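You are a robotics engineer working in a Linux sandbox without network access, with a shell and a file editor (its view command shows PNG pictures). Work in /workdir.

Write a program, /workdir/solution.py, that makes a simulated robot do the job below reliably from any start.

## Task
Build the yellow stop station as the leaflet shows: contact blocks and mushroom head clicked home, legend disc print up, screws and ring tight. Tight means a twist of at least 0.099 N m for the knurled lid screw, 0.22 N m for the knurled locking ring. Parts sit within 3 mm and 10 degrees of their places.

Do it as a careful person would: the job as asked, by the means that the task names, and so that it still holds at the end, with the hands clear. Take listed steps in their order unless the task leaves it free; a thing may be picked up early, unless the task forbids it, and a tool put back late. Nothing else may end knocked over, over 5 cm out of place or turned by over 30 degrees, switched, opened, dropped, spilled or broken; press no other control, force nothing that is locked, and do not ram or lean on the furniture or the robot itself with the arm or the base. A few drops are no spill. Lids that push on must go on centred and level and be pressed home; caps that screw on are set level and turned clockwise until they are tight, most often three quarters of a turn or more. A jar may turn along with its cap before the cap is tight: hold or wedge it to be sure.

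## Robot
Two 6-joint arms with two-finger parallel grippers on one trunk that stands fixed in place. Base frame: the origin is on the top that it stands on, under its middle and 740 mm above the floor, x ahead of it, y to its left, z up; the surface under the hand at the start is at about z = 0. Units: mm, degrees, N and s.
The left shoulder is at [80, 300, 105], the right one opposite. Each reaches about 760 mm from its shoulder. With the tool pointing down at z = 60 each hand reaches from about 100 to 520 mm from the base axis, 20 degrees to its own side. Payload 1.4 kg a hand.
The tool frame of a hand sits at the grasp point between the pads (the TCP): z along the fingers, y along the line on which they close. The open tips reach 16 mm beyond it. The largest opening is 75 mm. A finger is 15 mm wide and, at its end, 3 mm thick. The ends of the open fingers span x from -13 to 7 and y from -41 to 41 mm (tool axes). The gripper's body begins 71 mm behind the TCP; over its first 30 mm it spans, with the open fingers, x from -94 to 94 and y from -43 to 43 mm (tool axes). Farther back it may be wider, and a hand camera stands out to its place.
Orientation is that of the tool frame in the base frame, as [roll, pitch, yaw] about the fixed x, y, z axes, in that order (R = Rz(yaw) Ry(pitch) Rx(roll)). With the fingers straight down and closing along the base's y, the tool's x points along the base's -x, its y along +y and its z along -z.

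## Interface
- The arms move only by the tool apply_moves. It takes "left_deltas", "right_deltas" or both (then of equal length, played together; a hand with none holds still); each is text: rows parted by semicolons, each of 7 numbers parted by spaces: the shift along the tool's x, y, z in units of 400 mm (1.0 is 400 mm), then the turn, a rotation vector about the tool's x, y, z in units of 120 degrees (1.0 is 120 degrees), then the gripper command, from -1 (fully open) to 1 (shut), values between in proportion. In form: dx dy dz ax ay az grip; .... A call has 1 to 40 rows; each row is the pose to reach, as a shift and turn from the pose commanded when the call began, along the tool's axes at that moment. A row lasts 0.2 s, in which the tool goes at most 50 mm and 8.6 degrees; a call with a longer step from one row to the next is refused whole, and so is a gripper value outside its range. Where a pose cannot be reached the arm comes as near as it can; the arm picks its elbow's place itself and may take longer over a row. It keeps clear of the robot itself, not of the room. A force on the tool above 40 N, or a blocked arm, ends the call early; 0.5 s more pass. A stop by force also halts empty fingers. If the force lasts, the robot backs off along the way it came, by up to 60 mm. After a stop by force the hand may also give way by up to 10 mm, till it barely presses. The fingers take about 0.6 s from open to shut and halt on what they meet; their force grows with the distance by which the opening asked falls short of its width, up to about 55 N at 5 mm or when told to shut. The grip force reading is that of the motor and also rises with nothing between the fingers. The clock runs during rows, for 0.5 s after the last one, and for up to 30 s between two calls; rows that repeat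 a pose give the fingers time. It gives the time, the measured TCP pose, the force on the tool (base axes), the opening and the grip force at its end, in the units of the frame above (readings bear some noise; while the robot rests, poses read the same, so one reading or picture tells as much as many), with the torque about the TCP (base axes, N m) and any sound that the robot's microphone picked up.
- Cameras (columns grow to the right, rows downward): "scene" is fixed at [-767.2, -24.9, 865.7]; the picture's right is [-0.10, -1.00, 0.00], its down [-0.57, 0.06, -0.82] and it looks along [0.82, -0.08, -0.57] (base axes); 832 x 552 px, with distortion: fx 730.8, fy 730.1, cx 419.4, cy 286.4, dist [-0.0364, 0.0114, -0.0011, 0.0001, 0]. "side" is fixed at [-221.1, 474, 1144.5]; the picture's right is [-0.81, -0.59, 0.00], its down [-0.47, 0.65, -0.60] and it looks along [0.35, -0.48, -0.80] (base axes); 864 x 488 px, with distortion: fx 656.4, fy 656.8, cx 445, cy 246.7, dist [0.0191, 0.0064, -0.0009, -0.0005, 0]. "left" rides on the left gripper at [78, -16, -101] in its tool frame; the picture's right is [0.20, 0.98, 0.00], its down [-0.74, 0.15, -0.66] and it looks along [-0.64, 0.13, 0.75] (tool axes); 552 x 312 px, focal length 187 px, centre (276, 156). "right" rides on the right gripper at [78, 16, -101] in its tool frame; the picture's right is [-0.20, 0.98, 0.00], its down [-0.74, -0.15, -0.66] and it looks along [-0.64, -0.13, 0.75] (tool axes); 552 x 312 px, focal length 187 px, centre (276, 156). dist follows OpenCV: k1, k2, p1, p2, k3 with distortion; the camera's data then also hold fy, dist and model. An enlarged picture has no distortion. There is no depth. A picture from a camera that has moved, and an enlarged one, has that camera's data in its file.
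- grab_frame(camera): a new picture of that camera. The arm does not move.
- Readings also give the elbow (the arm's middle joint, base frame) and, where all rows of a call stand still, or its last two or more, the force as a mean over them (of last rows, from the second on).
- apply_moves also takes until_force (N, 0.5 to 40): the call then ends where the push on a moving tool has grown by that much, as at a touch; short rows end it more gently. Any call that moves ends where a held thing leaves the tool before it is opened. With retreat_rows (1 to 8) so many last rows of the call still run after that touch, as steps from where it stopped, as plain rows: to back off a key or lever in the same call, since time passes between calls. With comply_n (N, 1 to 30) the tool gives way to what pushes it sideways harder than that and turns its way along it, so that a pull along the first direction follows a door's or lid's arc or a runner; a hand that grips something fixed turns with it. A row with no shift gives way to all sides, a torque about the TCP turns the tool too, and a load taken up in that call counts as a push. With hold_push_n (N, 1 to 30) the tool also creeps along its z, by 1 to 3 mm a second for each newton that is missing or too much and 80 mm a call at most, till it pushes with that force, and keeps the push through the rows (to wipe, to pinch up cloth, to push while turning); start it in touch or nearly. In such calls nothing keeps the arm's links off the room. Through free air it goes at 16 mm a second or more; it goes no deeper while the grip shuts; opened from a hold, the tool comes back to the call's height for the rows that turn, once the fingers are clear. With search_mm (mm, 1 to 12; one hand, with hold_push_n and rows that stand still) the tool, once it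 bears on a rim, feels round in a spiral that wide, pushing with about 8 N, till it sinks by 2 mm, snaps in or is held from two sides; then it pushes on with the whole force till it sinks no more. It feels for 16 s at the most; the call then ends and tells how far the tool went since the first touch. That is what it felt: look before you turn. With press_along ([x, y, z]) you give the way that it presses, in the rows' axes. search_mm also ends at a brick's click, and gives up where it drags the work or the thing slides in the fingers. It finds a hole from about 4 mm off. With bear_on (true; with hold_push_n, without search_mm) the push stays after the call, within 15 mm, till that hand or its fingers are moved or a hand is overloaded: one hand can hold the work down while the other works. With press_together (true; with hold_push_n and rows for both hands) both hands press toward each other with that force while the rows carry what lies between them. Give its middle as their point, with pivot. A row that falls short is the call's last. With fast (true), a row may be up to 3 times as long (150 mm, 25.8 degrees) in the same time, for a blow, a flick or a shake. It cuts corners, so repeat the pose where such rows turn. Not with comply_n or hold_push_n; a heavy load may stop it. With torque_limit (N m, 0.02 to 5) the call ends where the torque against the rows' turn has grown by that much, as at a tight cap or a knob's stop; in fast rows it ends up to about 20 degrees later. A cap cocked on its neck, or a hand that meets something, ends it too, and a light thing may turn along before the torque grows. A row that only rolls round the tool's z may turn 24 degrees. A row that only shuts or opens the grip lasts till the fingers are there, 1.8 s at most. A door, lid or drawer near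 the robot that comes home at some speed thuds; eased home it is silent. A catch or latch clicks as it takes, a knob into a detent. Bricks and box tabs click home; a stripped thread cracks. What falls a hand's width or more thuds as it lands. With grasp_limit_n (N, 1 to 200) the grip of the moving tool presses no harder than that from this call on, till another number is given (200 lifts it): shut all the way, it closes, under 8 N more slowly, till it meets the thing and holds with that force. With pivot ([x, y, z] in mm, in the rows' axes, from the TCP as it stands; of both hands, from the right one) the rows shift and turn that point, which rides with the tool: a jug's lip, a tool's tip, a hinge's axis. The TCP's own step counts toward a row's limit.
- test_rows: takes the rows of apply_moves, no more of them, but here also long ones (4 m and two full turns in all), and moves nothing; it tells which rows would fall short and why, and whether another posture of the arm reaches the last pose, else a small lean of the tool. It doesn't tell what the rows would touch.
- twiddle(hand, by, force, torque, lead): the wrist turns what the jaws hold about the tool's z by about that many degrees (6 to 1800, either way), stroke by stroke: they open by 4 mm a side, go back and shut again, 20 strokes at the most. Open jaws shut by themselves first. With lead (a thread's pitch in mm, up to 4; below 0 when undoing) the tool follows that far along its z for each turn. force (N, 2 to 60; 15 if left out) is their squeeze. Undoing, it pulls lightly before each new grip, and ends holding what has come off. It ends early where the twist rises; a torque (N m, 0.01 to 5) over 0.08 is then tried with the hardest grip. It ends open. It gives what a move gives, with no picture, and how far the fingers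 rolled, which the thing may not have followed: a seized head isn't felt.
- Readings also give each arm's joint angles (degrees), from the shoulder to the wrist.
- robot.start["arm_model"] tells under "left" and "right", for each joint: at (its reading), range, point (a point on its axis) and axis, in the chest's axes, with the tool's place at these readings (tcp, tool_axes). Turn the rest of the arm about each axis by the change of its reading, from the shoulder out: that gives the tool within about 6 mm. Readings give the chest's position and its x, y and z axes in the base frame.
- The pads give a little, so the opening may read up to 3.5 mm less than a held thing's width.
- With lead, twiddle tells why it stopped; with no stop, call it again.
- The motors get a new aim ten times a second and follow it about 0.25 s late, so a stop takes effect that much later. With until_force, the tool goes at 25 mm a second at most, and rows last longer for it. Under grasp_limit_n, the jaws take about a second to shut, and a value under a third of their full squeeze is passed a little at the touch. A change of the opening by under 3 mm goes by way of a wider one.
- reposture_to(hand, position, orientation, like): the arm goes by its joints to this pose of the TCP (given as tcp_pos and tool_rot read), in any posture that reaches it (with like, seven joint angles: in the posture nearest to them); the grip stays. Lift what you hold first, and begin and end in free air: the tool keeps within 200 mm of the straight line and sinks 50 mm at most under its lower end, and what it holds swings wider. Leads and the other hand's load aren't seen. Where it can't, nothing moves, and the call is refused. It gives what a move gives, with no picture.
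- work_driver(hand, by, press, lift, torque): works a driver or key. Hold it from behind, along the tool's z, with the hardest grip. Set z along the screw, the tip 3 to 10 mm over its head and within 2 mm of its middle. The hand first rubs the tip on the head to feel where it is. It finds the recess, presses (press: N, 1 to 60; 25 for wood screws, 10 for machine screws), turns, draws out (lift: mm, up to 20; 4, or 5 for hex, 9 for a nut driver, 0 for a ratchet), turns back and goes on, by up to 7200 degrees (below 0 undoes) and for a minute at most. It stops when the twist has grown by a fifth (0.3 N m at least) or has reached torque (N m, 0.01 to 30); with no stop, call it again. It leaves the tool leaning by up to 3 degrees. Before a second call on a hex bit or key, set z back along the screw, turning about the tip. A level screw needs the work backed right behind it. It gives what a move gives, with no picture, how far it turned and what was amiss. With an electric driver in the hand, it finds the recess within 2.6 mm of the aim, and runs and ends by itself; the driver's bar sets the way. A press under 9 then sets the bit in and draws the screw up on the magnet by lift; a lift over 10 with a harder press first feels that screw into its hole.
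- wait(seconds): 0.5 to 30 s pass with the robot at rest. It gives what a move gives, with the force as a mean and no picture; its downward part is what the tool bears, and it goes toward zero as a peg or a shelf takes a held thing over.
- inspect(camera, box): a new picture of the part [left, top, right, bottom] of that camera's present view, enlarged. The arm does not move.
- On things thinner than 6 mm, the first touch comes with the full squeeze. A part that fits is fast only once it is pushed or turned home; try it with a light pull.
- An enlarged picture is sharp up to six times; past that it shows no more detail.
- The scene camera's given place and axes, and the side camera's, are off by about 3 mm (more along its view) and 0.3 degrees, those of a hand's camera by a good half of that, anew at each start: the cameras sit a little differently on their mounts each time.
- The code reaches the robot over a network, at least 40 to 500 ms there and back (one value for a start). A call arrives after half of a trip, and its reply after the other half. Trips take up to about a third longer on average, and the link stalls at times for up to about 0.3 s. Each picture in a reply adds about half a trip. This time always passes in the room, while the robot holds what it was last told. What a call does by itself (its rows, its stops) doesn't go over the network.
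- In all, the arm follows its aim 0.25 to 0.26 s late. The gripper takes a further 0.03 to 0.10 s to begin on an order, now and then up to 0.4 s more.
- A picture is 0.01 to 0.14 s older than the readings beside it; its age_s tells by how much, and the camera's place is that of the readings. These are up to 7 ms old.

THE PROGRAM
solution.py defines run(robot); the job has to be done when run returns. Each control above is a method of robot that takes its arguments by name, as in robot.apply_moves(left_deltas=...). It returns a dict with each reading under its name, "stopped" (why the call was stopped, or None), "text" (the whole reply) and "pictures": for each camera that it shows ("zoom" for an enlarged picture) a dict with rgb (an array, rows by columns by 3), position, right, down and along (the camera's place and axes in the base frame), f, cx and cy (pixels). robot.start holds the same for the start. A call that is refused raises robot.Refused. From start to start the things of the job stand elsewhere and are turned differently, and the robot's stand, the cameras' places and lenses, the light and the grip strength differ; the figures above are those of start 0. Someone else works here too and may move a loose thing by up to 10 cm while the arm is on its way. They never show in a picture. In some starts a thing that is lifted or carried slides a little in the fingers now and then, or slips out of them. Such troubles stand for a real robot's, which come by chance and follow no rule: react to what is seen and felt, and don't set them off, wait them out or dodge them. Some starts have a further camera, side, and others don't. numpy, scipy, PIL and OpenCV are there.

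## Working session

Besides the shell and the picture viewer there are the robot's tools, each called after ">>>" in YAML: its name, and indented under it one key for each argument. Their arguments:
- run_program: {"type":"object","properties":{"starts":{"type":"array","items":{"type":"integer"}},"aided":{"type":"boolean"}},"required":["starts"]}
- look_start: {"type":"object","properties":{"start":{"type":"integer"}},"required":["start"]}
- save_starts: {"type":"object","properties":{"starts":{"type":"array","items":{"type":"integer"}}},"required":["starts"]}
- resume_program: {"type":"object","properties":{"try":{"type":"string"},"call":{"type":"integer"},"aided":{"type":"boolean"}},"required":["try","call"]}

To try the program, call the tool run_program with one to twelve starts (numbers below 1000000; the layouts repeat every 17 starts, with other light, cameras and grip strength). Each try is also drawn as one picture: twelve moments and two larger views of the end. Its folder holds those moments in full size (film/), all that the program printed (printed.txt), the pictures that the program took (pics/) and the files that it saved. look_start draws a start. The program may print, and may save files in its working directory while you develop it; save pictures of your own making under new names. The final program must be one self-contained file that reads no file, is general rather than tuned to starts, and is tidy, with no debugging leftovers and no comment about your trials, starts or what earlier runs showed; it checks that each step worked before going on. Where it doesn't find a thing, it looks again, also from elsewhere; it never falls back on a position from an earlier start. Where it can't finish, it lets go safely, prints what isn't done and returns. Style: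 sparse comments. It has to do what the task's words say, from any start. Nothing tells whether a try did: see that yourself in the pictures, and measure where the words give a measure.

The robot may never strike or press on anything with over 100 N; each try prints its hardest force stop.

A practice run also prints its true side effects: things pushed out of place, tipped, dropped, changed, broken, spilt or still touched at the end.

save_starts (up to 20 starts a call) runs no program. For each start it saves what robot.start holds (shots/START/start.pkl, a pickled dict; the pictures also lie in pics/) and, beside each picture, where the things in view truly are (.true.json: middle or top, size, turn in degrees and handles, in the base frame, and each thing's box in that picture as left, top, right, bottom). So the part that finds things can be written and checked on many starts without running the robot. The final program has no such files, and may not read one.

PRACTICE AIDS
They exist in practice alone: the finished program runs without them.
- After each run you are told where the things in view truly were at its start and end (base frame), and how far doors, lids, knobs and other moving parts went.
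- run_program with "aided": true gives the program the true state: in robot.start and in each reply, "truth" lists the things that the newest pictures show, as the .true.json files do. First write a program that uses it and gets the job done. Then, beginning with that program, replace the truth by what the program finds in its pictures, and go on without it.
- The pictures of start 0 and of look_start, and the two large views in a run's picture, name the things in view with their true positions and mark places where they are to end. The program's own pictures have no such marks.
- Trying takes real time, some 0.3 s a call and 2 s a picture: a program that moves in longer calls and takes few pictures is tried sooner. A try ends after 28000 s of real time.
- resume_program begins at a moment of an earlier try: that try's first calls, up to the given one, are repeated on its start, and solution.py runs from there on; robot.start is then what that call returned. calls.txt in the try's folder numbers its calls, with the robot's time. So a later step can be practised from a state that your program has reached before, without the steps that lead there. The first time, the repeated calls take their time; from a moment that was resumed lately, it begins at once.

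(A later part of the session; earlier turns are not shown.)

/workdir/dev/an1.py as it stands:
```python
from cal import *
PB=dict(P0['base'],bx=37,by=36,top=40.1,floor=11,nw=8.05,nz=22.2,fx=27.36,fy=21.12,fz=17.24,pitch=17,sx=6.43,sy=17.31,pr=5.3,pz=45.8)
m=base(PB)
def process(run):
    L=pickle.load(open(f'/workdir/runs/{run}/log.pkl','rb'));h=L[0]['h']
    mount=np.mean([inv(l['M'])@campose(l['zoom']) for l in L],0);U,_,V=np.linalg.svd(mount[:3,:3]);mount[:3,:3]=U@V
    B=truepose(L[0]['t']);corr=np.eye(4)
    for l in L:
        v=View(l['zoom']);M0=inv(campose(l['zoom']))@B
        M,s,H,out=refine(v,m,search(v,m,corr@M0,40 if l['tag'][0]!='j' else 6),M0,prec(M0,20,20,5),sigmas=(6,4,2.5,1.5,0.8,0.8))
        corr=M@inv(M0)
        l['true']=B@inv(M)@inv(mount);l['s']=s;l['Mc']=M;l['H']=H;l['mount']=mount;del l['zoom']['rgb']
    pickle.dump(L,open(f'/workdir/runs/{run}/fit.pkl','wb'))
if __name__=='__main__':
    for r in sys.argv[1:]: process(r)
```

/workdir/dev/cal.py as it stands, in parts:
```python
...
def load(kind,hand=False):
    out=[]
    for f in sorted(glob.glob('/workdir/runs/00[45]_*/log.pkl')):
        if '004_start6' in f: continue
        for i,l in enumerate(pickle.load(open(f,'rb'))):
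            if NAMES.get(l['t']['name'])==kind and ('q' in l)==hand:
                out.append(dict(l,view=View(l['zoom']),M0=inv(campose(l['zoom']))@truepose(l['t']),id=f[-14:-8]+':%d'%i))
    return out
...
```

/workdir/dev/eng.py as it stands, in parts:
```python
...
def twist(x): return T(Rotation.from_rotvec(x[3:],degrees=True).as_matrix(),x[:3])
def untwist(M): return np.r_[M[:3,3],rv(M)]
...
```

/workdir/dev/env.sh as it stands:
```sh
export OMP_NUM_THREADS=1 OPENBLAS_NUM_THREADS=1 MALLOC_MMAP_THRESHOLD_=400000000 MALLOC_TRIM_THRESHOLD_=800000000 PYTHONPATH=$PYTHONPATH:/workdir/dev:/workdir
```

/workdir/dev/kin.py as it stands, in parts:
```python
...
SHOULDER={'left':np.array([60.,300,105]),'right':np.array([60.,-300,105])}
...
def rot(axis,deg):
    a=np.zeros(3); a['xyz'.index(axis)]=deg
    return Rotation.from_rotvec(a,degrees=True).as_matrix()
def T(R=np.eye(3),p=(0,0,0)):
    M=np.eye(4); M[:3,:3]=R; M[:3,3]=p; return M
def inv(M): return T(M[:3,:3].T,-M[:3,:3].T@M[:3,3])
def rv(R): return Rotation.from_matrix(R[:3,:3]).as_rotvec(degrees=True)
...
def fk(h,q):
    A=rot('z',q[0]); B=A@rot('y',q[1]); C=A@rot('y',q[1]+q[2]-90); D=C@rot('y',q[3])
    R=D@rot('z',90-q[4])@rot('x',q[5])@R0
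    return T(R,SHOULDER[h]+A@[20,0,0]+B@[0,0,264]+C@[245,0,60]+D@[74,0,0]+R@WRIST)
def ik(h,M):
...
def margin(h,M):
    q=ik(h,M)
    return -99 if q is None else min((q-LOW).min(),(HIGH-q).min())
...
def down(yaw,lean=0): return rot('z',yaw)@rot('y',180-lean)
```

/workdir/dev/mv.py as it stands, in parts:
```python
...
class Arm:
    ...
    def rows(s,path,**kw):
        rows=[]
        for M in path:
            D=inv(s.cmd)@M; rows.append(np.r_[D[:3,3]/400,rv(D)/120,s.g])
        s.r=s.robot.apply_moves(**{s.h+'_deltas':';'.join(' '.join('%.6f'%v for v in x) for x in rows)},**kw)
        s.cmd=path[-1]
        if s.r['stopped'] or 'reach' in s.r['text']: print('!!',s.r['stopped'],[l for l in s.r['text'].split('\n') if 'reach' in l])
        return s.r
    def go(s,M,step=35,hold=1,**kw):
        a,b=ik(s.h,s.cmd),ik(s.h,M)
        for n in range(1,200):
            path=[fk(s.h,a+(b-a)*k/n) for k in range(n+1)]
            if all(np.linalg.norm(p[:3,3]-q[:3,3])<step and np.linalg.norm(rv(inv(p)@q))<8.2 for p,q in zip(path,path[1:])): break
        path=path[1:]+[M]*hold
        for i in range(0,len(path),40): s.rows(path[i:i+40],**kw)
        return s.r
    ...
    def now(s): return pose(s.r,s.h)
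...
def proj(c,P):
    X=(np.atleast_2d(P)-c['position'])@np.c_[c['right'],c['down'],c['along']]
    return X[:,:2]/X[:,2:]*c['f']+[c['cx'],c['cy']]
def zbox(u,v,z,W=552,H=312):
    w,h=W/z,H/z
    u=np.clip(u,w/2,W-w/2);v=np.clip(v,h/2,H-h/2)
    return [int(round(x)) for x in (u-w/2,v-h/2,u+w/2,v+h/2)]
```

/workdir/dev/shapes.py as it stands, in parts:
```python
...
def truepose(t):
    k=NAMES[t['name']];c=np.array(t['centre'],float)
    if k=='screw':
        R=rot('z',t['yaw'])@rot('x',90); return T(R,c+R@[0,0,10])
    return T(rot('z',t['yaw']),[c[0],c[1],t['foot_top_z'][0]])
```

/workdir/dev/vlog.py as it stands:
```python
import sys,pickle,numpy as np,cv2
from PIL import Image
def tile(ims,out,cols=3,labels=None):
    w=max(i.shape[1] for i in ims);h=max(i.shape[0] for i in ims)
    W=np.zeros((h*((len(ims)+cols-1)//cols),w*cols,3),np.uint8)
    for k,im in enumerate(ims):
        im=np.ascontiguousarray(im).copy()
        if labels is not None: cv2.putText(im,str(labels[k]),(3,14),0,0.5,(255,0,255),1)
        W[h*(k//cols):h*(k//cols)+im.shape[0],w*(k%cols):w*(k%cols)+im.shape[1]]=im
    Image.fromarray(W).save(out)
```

View /tmp/a.png

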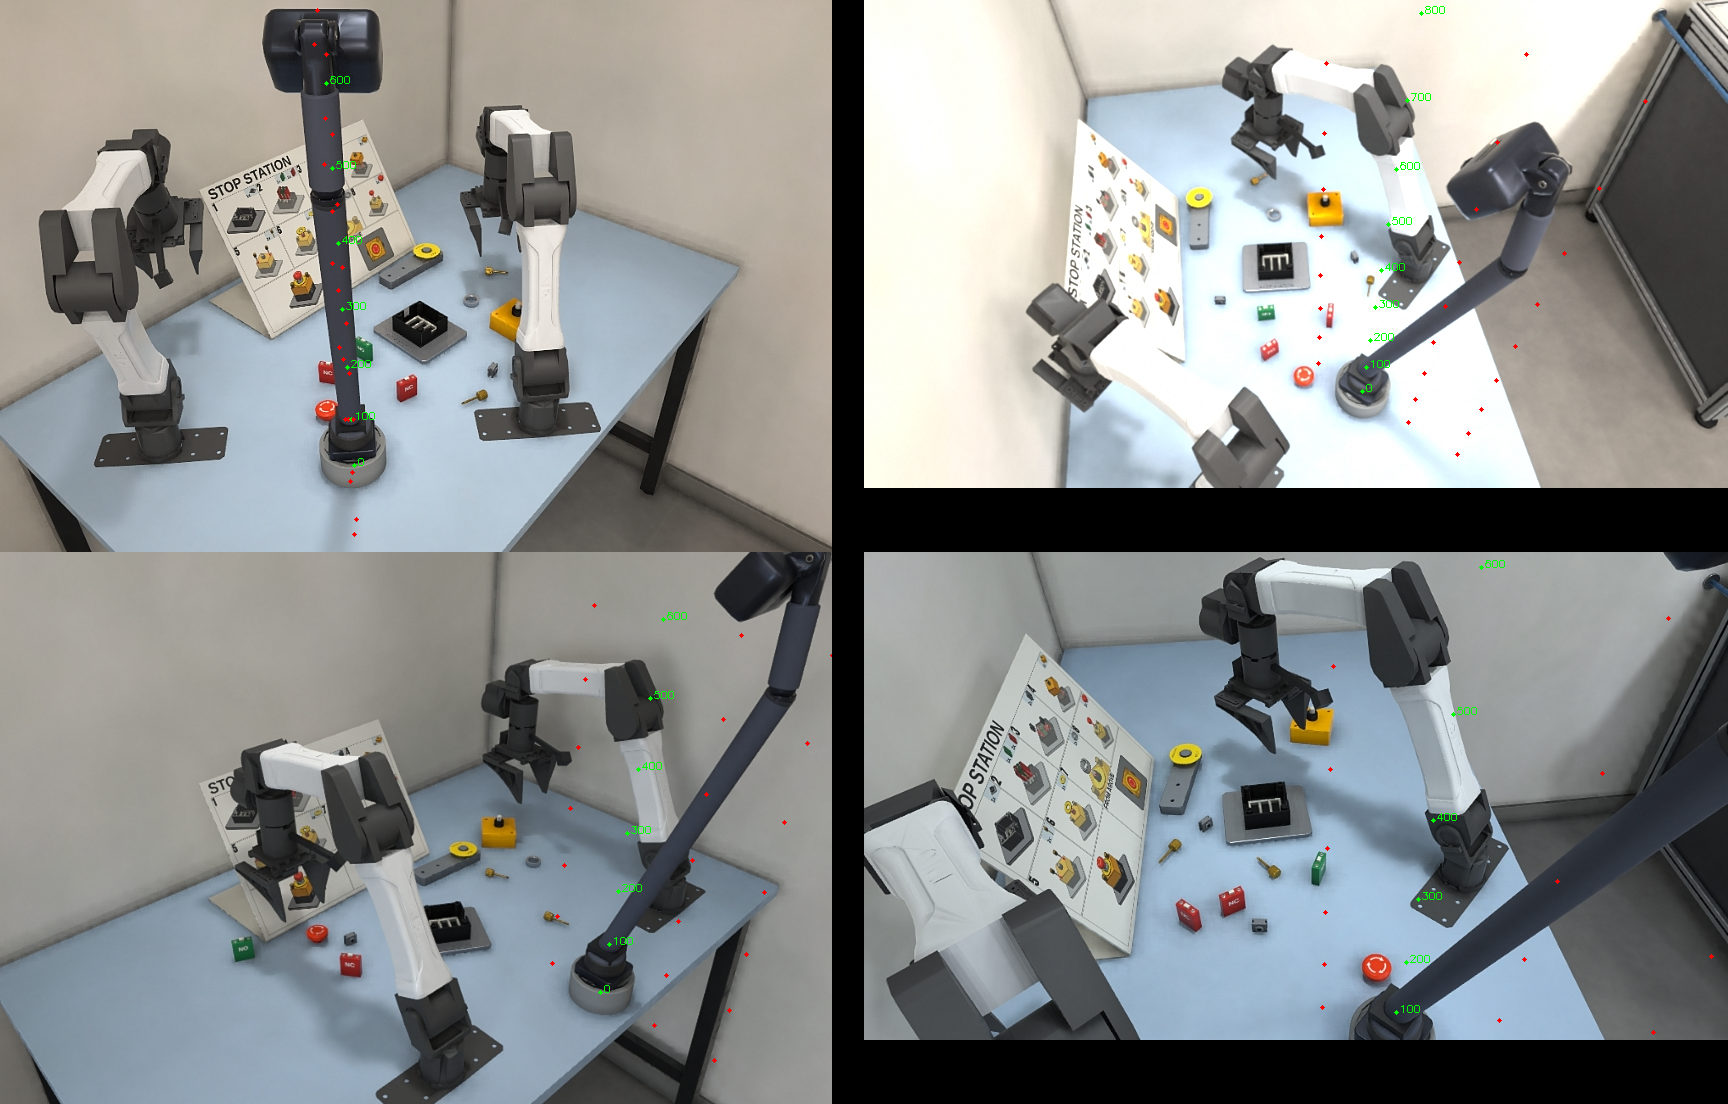

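```bash
cd /workdir
cat > solution.py <<'EOF'
import sys;sys.path.insert(0,'/workdir/dev')
from mv import *
def run(robot):
    t=[t for t in robot.start['truth'] if 'base' in t['name']][0]
    h='left' if t['centre'][1]>0 else 'right'
    a=Arm(robot,h);log=[];grip=[]
    c=np.array(t['centre'],float);d=c-SHOULDER[h];az=np.degrees(np.arctan2(d[1],d[0]))
    def shot(tag):
        cam=a.now@a.mount;X=(inv(cam)@np.r_[c,1])[:3];u,v=X[:2]/X[2]*187.3+[276,156]
        z=robot.inspect(camera=h,box=zbox(u,v,np.clip(X[2]/90,1.5,3)))['pictures']['zoom']
        log.append(dict(t=t,h=h,q=a.q,M=a.now,cmd=a.cmd,zoom=z,tag=tag,F=a.r.get(h+'_mean force'),tq=a.r[h+'_ft_torque']))
    def ok(M):
        qa,qb=ik(h,a.cmd),ik(h,M);rows=[]
        for k in range(1,13):
            N=fk(h,qa+(qb-qa)*k/12)
            if N[2,3]<90: return False
            D=inv(a.cmd)@N; rows.append(np.r_[D[:3,3]/400,rv(D)/120,a.g])
        r=robot.test_rows(**{h+'_deltas':';'.join(' '.join('%.6f'%v for v in x) for x in rows)})
        if 'short' in r['text']: print(qb,r['text'][:200])
        return 'short' not in r['text']
    a.go(T(a.cmd[:3,:3]@rot('y',-15),a.cmd[:3,3]+[0,0,20]))
    rng=np.random.default_rng(1);n=0
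    while n<40:
        R=rot('z',az)@rot('y',-rng.uniform(-10,45))@rot('x',rng.uniform(-25,25))@down(rng.uniform(-100,100))
        p=c+[0,0,16]-R@[rng.uniform(-70,30),rng.uniform(-60,60),rng.uniform(50,130)]
        M=T(R,p)
        if margin(h,M)<4 or p[2]<105 or p[0]+p[1]>330 and h=='right' or h=='left' and p[0]>380 or np.hypot(*p[:2])<200 or not ok(M): continue
        a.go(M,hold=2);shot('r');n+=1
        if n%4==0: a.r=robot.wait(seconds=2);shot('w')
        if a.r['stopped'] or 'reach' in a.r['text']: break
    if h=='right':
      for g in (-1,-0.5,0,0.5,1):
        a.g=g;a.rows([a.cmd]*5)
        grip.append(dict(gap=a.r[h+'_finger_gap'],M=a.now,full=robot.grab_frame(camera=h)['pictures'][h],zoom=robot.inspect(camera=h,box=zbox(276,150,3))['pictures']['zoom']))
        print(g,a.r[h+'_finger_gap'],a.r[h+'_grasp_force'])
      a.g=-1
      for cam in ('scene','side'):
        sc=robot.start['pictures'][cam]
        for ax in (0,1):
          for trial in range(3000):
            p=np.array([rng.uniform(250,380),rng.uniform(-350,-150),rng.uniform(130,300)]);v=p-sc['position'];v/=np.linalg.norm(v);v*=rng.choice([-1,1])
            z=np.cross(v,rng.normal(size=3));z/=np.linalg.norm(z)
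            R=np.c_[v,np.cross(z,v),z] if ax==0 else np.c_[np.cross(v,z),v,z]
            M=T(R,p)
            if z[2]<-0.3 and margin(h,M)>4 and ok(M): break
          else: continue
          a.go(M,hold=3);u,v=proj(sc,(a.now@[0,0,-70,1])[:3])[0]
          grip.append(dict(ax=ax,M=a.now,zoom=robot.inspect(camera=cam,box=zbox(u,v,3,*sc['rgb'].shape[1::-1]))['pictures']['zoom']))
    pickle.dump(log,open('log.pkl','wb'));pickle.dump(grip,open('grip.pkl','wb'))
EOF
```

```text
(no output)
```

>>> run_program:
  starts: [4,9,12]
  aided: true

```text
start 4: the program ran to its end; ended at 170 s after 162 calls; force stops 0; side effects: none; picture: runs/007_start4/film.png
truly, at the start (base frame, mm): stop station base middle [367.0, -121.0, 24.0], turned -129.0 degrees; cable grommet middle [190.0, 2.0, 10.0], turned 159.0 degrees; cable grommet middle [182.0, -50.0, 10.0], turned 105.0 degrees; stop station lid middle [224.0, -216.0, 30.0], turned 15.0 degrees; legend disc middle [590.0, -229.0, 31.0], turned -26.0 degrees; contact block middle [87.0, 70.0, 22.0], turned -44.0 degrees; contact block middle [264.0, -42.0, 22.0], turned 40.0 degrees; contact block middle [384.0, -244.0, 22.0], turned -48.0 degrees; knurled lid screw middle [319.0, -476.0, 8.0], turned 154.0 degrees; knurled lid screw middle [408.0, -357.0, 8.0], turned -87.0 degrees; knurled locking ring middle [537.0, -454.0, 5.0], turned 114.0 degrees; mushroom head middle [266.0, 26.0, 11.0], turned -131.0 degrees; screw holder middle [549.0, -209.0, 18.0], turned -26.0 degrees; stop station leaflet middle [520.0, 67.0, 133.0], turned -44.0 degrees
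truly, at the end (base frame, mm): stop station base middle [367.0, -121.0, 24.0], turned -129.0 degrees; cable grommet middle [190.0, 2.0, 10.0], turned 159.0 degrees; cable grommet middle [182.0, -50.0, 10.0], turned 105.0 degrees; stop station lid middle [224.0, -216.0, 30.0], turned 15.0 degrees; legend disc middle [590.0, -229.0, 31.0], turned -26.0 degrees; contact block middle [87.0, 70.0, 22.0], turned -44.0 degrees; contact block middle [264.0, -42.0, 22.0], turned 40.0 degrees; contact block middle [384.0, -244.0, 22.0], turned -48.0 degrees; knurled lid screw middle [319.0, -476.0, 8.0], turned 154.0 degrees; knurled lid screw middle [408.0, -357.0, 8.0], turned -87.0 degrees; knurled locking ring middle [537.0, -454.0, 5.0], turned 114.0 degrees; mushroom head middle [266.0, 26.0, 11.0], turned -131.0 degrees; stop station leaflet middle [520.0, 67.0, 133.0], turned -44.0 degrees; screw holder middle [549.0, -209.0, 18.0], turned -26.0 degrees
-1 75.1 0.0
-0.5 55.8 0.1
0 38.1 0.0
0.5 18.8 0.1
1 0.0 43.0

start 9: the program ran to its end; ended at 160 s after 141 calls; force stops 0; side effects: none; picture: runs/007_start9/film.png
truly, at the start (base frame, mm): stop station base middle [305.0, 83.0, 24.0], turned 73.0 degrees; cable grommet middle [451.0, 148.0, 10.0], turned 71.0 degrees; cable grommet middle [204.0, 317.0, 10.0], turned -145.0 degrees; stop station lid middle [321.0, -208.0, 30.0], turned -87.0 degrees; legend disc middle [453.0, -119.0, 31.0], turned -85.0 degrees; contact block middle [204.0, 253.0, 22.0], turned 163.0 degrees; contact block middle [288.0, 380.0, 22.0], turned 149.0 degrees; contact block middle [186.0, -1.0, 22.0], turned -28.0 degrees; knurled lid screw middle [440.0, 106.0, 8.0], turned -76.0 degrees;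 knurled lid screw middle [155.0, -189.0, 8.0], turned -28.0 degrees; knurled locking ring middle [343.0, -96.0, 5.0], turned 64.0 degrees; mushroom head middle [176.0, 378.0, 11.0], turned 47.0 degrees; screw holder middle [448.0, -74.0, 18.0], turned -85.0 degrees; stop station leaflet middle [610.0, 84.0, 133.0], turned -89.0 degrees
truly, at the end (base frame, mm): stop station base middle [305.0, 83.0, 24.0], turned 73.0 degrees; cable grommet middle [451.0, 148.0, 10.0], turned 71.0 degrees; cable grommet middle [204.0, 317.0, 10.0], turned -145.0 degrees; stop station lid middle [321.0, -208.0, 30.0], turned -87.0 degrees; legend disc middle [453.0, -119.0, 31.0], turned -85.0 degrees; contact block middle [204.0, 253.0, 22.0], turned 163.0 degrees; contact block middle [288.0, 380.0, 22.0], turned 149.0 degrees; contact block middle [186.0, -1.0, 22.0], turned -28.0 degrees; knurled lid screw middle [440.0, 106.0, 8.0], turned -76.0 degrees; knurled lid screw middle [155.0, -189.0, 8.0], turned -28.0 degrees; knurled locking ring middle [343.0, -96.0, 5.0], turned 64.0 degrees; mushroom head middle [176.0, 378.0, 11.0], turned 47.0 degrees; screw holder middle [448.0, -74.0, 18.0], turned -85.0 degrees; stop station leaflet middle [610.0, 84.0, 133.0], turned -89.0 degrees

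start 12: the program ran to its end; ended at 173 s after 167 calls; force stops 0; side effects: none; picture: runs/007_start12/film.png
truly, at the start (base frame, mm): stop station base middle [288.0, -193.0, 24.0], turned -47.0 degrees; cable grommet middle [217.0, -44.0, 10.0], turned -117.0 degrees; cable grommet middle [115.0, 60.0, 10.0], turned -80.0 degrees; stop station lid middle [279.0, -409.0, 30.0], turned 149.0 degrees; legend disc middle [507.0, -387.0, 31.0], turned -70.0 degrees; contact block middle [290.0, -45.0, 22.0], turned 75.0 degrees; contact block middle [303.0, -3.0, 22.0], turned 27.0 degrees; contact block middle [89.0, -73.0, 22.0], turned -69.0 degrees; knurled lid screw middle [204.0, -295.0, 8.0], turned 125.0 degrees; knurled lid screw middle [339.0, -539.0, 8.0], turned 152.0 degrees; knurled locking ring middle [401.0, -126.0, 5.0], turned 128.0 degrees; mushroom head middle [175.0, -73.0, 11.0], turned 60.0 degrees; screw holder middle [492.0, -345.0, 18.0], turned -70.0 degrees; stop station leaflet middle [490.0, 0.0, 133.0], turned -45.0 degrees
truly, at the end (base frame, mm): stop station base middle [288.0, -193.0, 24.0], turned -47.0 degrees; cable grommet middle [217.0, -44.0, 10.0], turned -117.0 degrees; cable grommet middle [115.0, 60.0, 10.0], turned -80.0 degrees; stop station lid middle [279.0, -409.0, 30.0], turned 149.0 degrees; legend disc middle [507.0, -387.0, 31.0], turned -70.0 degrees; contact block middle [290.0, -45.0, 22.0], turned 75.0 degrees; contact block middle [303.0, -3.0, 22.0], turned 27.0 degrees; contact block middle [89.0, -73.0, 22.0], turned -69.0 degrees; knurled lid screw middle [204.0, -295.0, 8.0], turned 125.0 degrees; knurled lid screw middle [339.0, -539.0, 8.0], turned 152.0 degrees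; knurled locking ring middle [401.0, -126.0, 5.0], turned 128.0 degrees; mushroom head middle [175.0, -73.0, 11.0], turned 60.0 degrees; stop station leaflet middle [490.0, 0.0, 133.0], turned -45.0 degrees; screw holder middle [492.0, -345.0, 18.0], turned -70.0 degrees
[ 18.86 -28.87 135.64  45.44  87.05  79.03] right hand would fall short: row 4, 5, 6, 7, 8, 9, 10, 11, 12 (row 4: the arm would meet the robot's body; short by 4.0 mm and 7.0 degrees; another posture of the arm reaches the last pose)
[ 34.32 -47.34 136.92  48.29 101.14  47.77] right hand would fall short: row 5, 6, 7, 8, 9, 10, 11, 12 (row 5: the arm would meet the robot's body; short by 2.0 mm and 4.0 degrees; another posture of the arm reaches the last pose)
[ 59.35 -52.36 144.22  56.36 114.3   75.64] right hand would fall short: row 5, 6, 7, 8, 9, 10, 11, 12 (row 5: the arm would meet the robot's body; short by 7.0 mm and 5.0 degrees; another posture of the arm reaches the last pose)
[ 26.5  -54.79 142.21  58.86  81.99  16.83] right hand would fall short: row 7, 8, 9, 10, 11, 12 (row 7: the arm would meet the robot's body; short by 7.0 mm and 4.0 degrees; another posture of the arm reaches the last pose)
[ -8.02 -45.89 138.62  59.41  59.66 -11.18] right hand would fall short: row 10, 11, 12 (row 10: the arm would meet the robot's body; short by 3.0 mm and 5.0 degrees; no clear posture reaches the last pose from here; it does with the tool turne
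-1 74.7 0.0
-0.5 55.9 0.1
0 37.8 0.1
0.5 18.9 0.0
1 0.0 43.6
```

```bash
cd /workdir; . dev/env.sh; python3 dev/an1.py 007_start4 007_start9 007_start12; cat > dev/an3.py <<'EOF'
from mv import *
from eng import twist,untwist
from shapes import truepose
from scipy.optimize import least_squares
np.set_printoptions(linewidth=250,formatter={'float':lambda x:'%5.2f'%x})
def grav(h,q):
    def U(q):
        A=rot('z',q[0]); B=A@rot('y',q[1]); C=A@rot('y',q[1]+q[2]-90); D=C@rot('y',q[3]);M=fk(h,q)
        e=B@[0,0,264];w=e+C@[245,0,60]
        return 9.81e-3*(1.2*e[2]/2+1.0*(e[2]+w[2])/2+0.4*w[2]+0.8*((M@[-44,0,-100,1])[2]-105))
    return np.array([-(U(q+d*.01)-U(q-d*.01))/np.radians(.02) for d in np.eye(6)])
for run in ('007_start4','007_start9','007_start12'):
  L=pickle.load(open(f'/workdir/runs/{run}/fit.pkl','rb'));h=L[0]['h'];B=truepose(L[0]['t'])
  for a,b in zip(L,L[1:]):
    if b['tag']=='w' and run[-1]=='4': print('wait',untwist(inv(a['true'])@b['true']),untwist(inv(a['M'])@b['M']))
  prev=None
  for l in L:
    l['q']=(l['q']+ik(h,l['M']))/2;l['g']=grav(h,l['q'])
    if l['tag']=='r': l['dir']=np.sign(l['q']-prev) if prev is not None else np.zeros(6);prev=l['q']
  L=[l for l in L if l['s']>0.8 and l['tag']=='r'];print(run,len(L))
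  for mode in ('off','off+mount','off+mount+grav','off+mount+grav+play','off+mount+grav+play+scale'):
    def res(x,raw=False):
        out=[]
        for l in L:
            q=l['q']+x[:6]
            if 'grav' in mode: q=q+x[15:21]*l['g']
            if 'play' in mode: q=q-x[21:27]*l['dir']
            if 'scale' in mode: q=q+x[27:33]*np.radians(l['q']-[0,0,90,60,90,0])
            C=fk(h,q)@l['mount']@twist(x[6:12]*('mount' in mode))
            e=untwist(inv(l['Mc'])@inv(C)@B@twist(np.r_[x[12:14],0,0,0,x[14]]))
            out.append(e)
        out=np.array(out)
        return out if raw else np.r_[(out/[.5,.5,.5,.2,.2,.2]).ravel(),x[:6]/5,x[6:12]/[2,2,2,.3,.3,.3],x[12:15]/.3,x[15:]/2]
    x=least_squares(res,np.zeros(33),loss='soft_l1').x
    print(mode,'rms',res(x,True).std(0));print('    off',x[:6],'mount',x[6:12],'base',x[12:15])
    if 'grav' in mode: print('    grav',x[15:21],'play',x[21:27],'scale',x[27:])
EOF
python3 dev/an3.py; python3 - <<'EOF'
from mv import *
from vlog import *
G=pickle.load(open('runs/007_start4/grip.pkl','rb'));ims=[]
for g in G:
  if 'ax' in g:
    im=(255*(g['zoom']['rgb']/255.)**.6).astype(np.uint8)
    for a in range(-100,101,20):
      for z in range(-160,21,20):
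        P=[0,a,z,1] if g['ax']==0 else [a,0,z,1]
        u,v=proj(g['zoom'],(g['M']@P)[:3])[0].astype(int);cv2.circle(im,(u,v),3 if a==z==0 else 1,(255,0,0) if a>0 else (0,255,0),-1)
    ims.append(im)
tile(ims,'/tmp/a.png',2)
EOF
```

```text
wait [ 0.15  0.13  0.06  0.02  0.02  0.02] [ 0.19  0.06  0.09  0.00  0.00  0.00]
wait [-0.01  0.35 -0.16  0.00  0.05  0.02] [ 0.10  0.27 -0.09  0.00  0.00  0.00]
wait [ 0.14  0.26  0.07  0.03 -0.05  0.00] [ 0.01  0.21  0.07  0.00  0.00  0.00]
wait [-0.26  0.06 -0.54 -0.11  0.15 -0.01] [ 0.09  0.36 -0.03 -0.00 -0.18 -0.10]
wait [ 0.08  0.03 -0.05  0.12 -0.05  0.04] [-0.00 -0.20 -0.09  0.00  0.00  0.00]
wait [-0.12 -0.03 -0.17 -0.01 -0.06  0.04] [-0.22  0.01 -0.03  0.00  0.00  0.00]
wait [-0.12  0.16 -0.04  0.04 -0.02 -0.02] [-0.07  0.07 -0.10  0.00  0.00  0.00]
wait [ 0.13 -0.14  0.01  0.02  0.06 -0.05] [ 0.17 -0.10  0.10  0.10  0.00  0.00]
wait [-0.24 -0.03  0.01  0.08  0.05 -0.04] [-0.06 -0.15 -0.06  0.00  0.00  0.00]
wait [-0.01 -0.34 -0.09 -0.13 -0.09 -0.02] [-0.09  0.05 -0.02  0.00  0.00  0.00]
007_start4 38
off rms [ 1.50  2.32  0.74  0.57  0.37  0.19]
    off [ 0.63 -0.46  0.01 -2.25 -2.40  0.75] mount [ 0.00  0.00  0.00 -0.00  0.00 -0.00] base [-14.93  0.19  1.58]
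off+mount rms [ 0.58  0.85  0.45  0.56  0.35  0.18]
    off [ 0.57  0.02  0.26 -3.07 -2.29  0.76] mount [-0.38  1.30 -5.19  0.20  0.06  0.08] base [-13.52  0.19  1.49]
off+mount+grav rms [ 0.53  0.88  0.42  0.55  0.33  0.19]
    off [ 0.46 -0.87  0.40 -2.81 -2.30  0.80] mount [-0.45  0.12 -3.56  0.23  0.08  0.10] base [-11.91  0.19  1.34]
    grav [-0.00  0.07 -0.01  0.64  1.13  0.00] play [ 0.00  0.00  0.00  0.00  0.00  0.00] scale [ 0.00  0.00  0.00  0.00  0.00  0.00]
off+mount+grav+play rms [ 0.52  0.52  0.41  0.55  0.33  0.15]
    off [ 0.52 -0.49 -0.45 -2.75 -2.32  0.79] mount [-0.37  0.14 -3.83  0.21  0.07  0.08] base [-12.88  0.19  1.40]
    grav [ 0.00  0.05  0.12  0.37  1.34  0.00] play [ 0.12 -0.01  0.02  0.03 -0.01  0.01] scale [ 0.00  0.00  0.00  0.00  0.00  0.00]
off+mount+grav+play+scale rms [ 0.45  0.47  0.40  0.54  0.33  0.15]
    off [ 0.37 -1.43  0.73 -2.87 -2.33  0.77] mount [-0.40  0.00 -3.78  0.22  0.07  0.08] base [-12.26  0.19  1.37]
    grav [ 0.00  0.22 -0.14  0.92  0.60 -0.00] play [ 0.13  0.03  0.06  0.05 -0.00  0.01] scale [ 0.22 -0.77  0.39  0.55 -0.27 -0.01]
007_start9 35
off rms [ 0.84  0.98  0.72  0.99  0.26  0.30]
    off [ 0.01  0.13  0.55 -0.95 -0.14 -1.89] mount [-0.00 -0.00 -0.00  0.00  0.00  0.00] base [-0.08 -1.94 -0.80]
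off+mount rms [ 0.85  0.74  0.72  0.99  0.26  0.30]
    off [ 0.03  0.07  0.95 -1.32 -0.11 -1.93] mount [-0.74  1.41 -1.27  0.10  0.08  0.11] base [-0.08 -1.10 -0.75]
off+mount+grav rms [ 0.78  0.64  0.53  0.99  0.27  0.30]
    off [ 0.02 -0.41  2.85 -1.42 -0.03 -1.87] mount [-0.92  0.85 -0.83  0.09  0.12  0.16] base [-0.03 -0.22 -0.83]
    grav [-0.00  0.05 -0.40  0.89 -0.09  0.00] play [ 0.00  0.00  0.00  0.00  0.00  0.00] scale [ 0.00  0.00  0.00  0.00  0.00  0.00]
off+mount+grav+play rms [ 0.42  0.63  0.52  0.98  0.27  0.23]
    off [ 0.01 -0.20  2.68 -1.42 -0.07 -1.90] mount [-0.72  0.95 -1.46  0.06  0.10  0.13] base [-0.04 -0.31 -0.81]
    grav [ 0.00  0.03 -0.37  0.64  0.35 -0.00] play [ 0.16 -0.10 -0.07  0.02  0.03  0.06] scale [ 0.00  0.00  0.00  0.00  0.00  0.00]
off+mount+grav+play+scale rms [ 0.42  0.54  0.52  0.99  0.27  0.23]
    off [ 0.05 -0.77  2.92 -1.46 -0.09 -1.92] mount [-0.65  0.79 -1.43  0.07  0.09  0.12] base [-0.05 -0.32 -0.81]
    grav [ 0.00  0.16 -0.47  0.90  1.33 -0.00] play [ 0.16 -0.07 -0.04  0.02  0.03  0.04] scale [ 0.08 -0.48  0.43  0.47  0.49 -0.04]
007_start12 38
off rms [ 2.86  3.00  1.39  0.62  0.32  0.24]
    off [-2.99  0.34  1.76  0.82 -1.75 -5.51] mount [ 0.00 -0.00  0.00  0.00  0.00 -0.00] base [-0.22 -13.81 -1.85]
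off+mount rms [ 1.07  1.43  0.68  0.53  0.31  0.22]
    off [-2.91 -0.20  1.67  1.68 -2.19 -5.47] mount [-0.03  0.83  4.94 -0.31 -0.36 -0.29] base [-0.22 -13.14 -1.82]
off+mount+grav rms [ 0.78  0.71  0.76  0.50  0.32  0.22]
    off [-2.72 -0.33 -2.50  2.03 -2.19 -5.55] mount [-0.26 -0.41  7.15 -0.18 -0.41 -0.29] base [-0.22 -11.24 -1.57]
    grav [-0.00  0.06  0.81  0.51 -0.18  0.00] play [ 0.00  0.00  0.00  0.00  0.00  0.00] scale [ 0.00  0.00  0.00  0.00  0.00  0.00]
off+mount+grav+play rms [ 0.65  0.64  0.71  0.52  0.30  0.19]
    off [-2.72 -0.18 -2.96  2.01 -2.23 -5.60] mount [-0.22 -0.36  7.02 -0.23 -0.41 -0.30] base [-0.22 -10.90 -1.49]
    grav [ 0.00  0.06  0.90  0.42 -0.17 -0.00] play [ 0.16  0.09  0.04  0.01  0.05 -0.00] scale [ 0.00  0.00  0.00  0.00  0.00  0.00]
off+mount+grav+play+scale rms [ 0.51  0.53  0.62  0.53  0.30  0.19]
    off [-2.67  2.32 -2.86  1.56 -2.25 -5.60] mount [-0.28  0.42  6.11 -0.24 -0.44 -0.29] base [-0.22 -11.44 -1.54]
    grav [-0.00 -0.55  0.96  0.91 -0.69  0.00] play [ 0.15  0.10  0.04  0.03  0.04  0.01] scale [-0.20  3.85 -0.06  0.79 -0.26  0.03]
```

View /tmp/a.png

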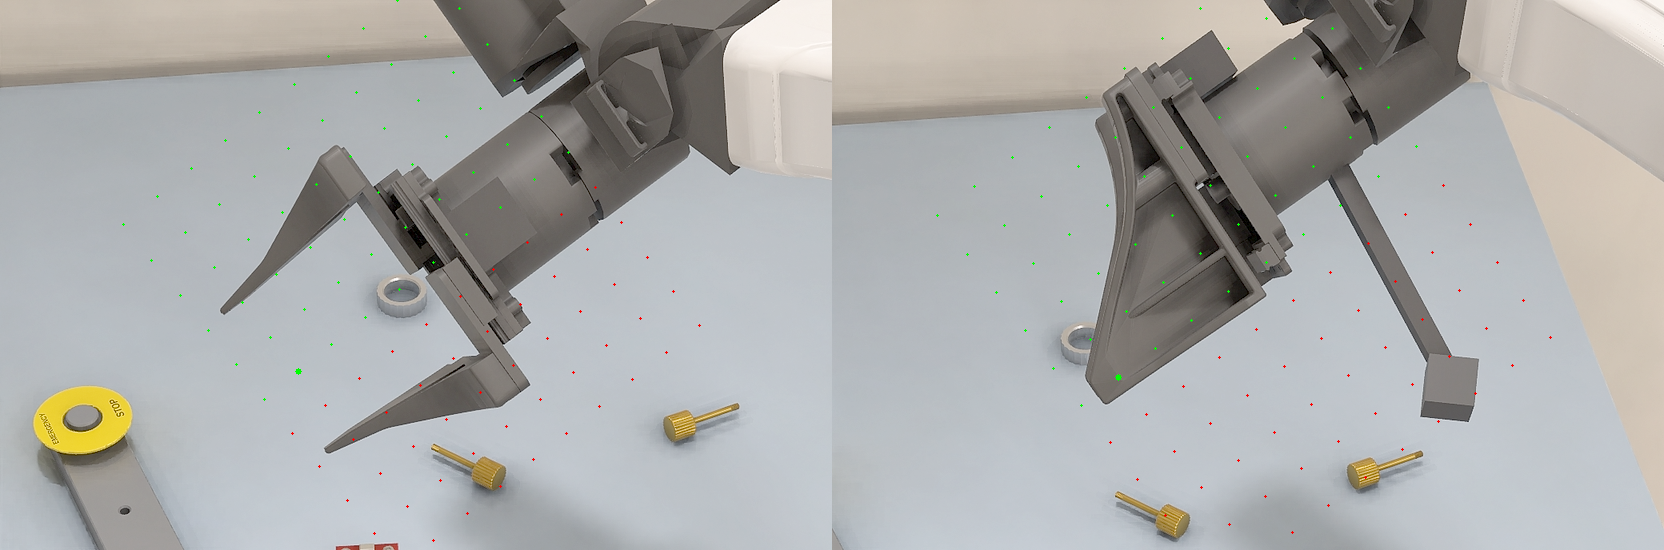

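```bash
cd /workdir; ls -la . dev runs; cat dev/env.sh
```

```text
.:
total 44
drwxr-xr-x  7 agent agent 4096 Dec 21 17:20 .
drwxr-xr-x 22 root  root  4096 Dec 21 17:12 ..
drwxr-xr-x  3 agent agent 4096 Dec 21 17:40 dev
-rw-r--r--  1 agent agent  515 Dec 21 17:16 mont.py
drwxr-xr-x  2 agent agent 4096 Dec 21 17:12 pics
drwxr-xr-x 15 agent agent 4096 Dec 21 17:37 runs
drwxr-xr-x 19 agent agent 4096 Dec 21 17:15 shots
-rw-r--r--  1 agent agent  333 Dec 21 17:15 show.py
-rw-r--r--  1 agent agent 2833 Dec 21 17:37 solution.py
drwxr-xr-x  3 agent agent 4096 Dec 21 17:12 start0

dev:
total 64
drwxr-xr-x 3 agent agent 4096 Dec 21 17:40 .
drwxr-xr-x 7 agent agent 4096 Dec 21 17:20 ..
drwxr-xr-x 2 agent agent 4096 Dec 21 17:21 __pycache__
-rw-r--r-- 1 agent agent  862 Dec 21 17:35 an1.py
-rw-r--r-- 1 agent agent  630 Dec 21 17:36 an2.py
-rw-r--r-- 1 agent agent 2008 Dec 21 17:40 an3.py
-rw-r--r-- 1 agent agent 4294 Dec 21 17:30 cal.py
-rw-r--r-- 1 agent agent 9318 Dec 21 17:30 eng.py
-rw-r--r-- 1 agent agent  159 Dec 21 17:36 env.sh
-rw-r--r-- 1 agent agent 1947 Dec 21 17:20 kin.py
-rw-r--r-- 1 agent agent 1635 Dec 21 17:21 mv.py
-rw-r--r-- 1 agent agent 3783 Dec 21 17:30 shapes.py
-rw-r--r-- 1 agent agent  505 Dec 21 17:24 vlog.py

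runs:
total 60
drwxr-xr-x 15 agent agent 4096 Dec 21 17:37 .
drwxr-xr-x  7 agent agent 4096 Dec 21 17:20 ..
drwxr-xr-x  4 agent agent 4096 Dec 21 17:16 002_start1
drwxr-xr-x  4 agent agent 4096 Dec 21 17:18 003_start1
drwxr-xr-x  4 agent agent 4096 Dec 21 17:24 004_start14
drwxr-xr-x  4 agent agent 4096 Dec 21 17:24 004_start6
drwxr-xr-x  4 agent agent 4096 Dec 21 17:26 005_start15
drwxr-xr-x  4 agent agent 4096 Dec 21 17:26 005_start4
drwxr-xr-x  4 agent agent 4096 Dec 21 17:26 005_start9
drwxr-xr-x  4 agent agent 4096 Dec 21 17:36 006_start12
drwxr-xr-x  4 agent agent 4096 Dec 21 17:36 006_start3
drwxr-xr-x  4 agent agent 4096 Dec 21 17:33 006_start9
drwxr-xr-x  4 agent agent 4096 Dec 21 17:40 007_start12
drwxr-xr-x  4 agent agent 4096 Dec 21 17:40 007_start4
drwxr-xr-x  4 agent agent 4096 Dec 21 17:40 007_start9
export OMP_NUM_THREADS=1 OPENBLAS_NUM_THREADS=1 MALLOC_MMAP_THRESHOLD_=400000000 MALLOC_TRIM_THRESHOLD_=800000000 PYTHONPATH=$PYTHONPATH:/workdir/dev:/workdir
```

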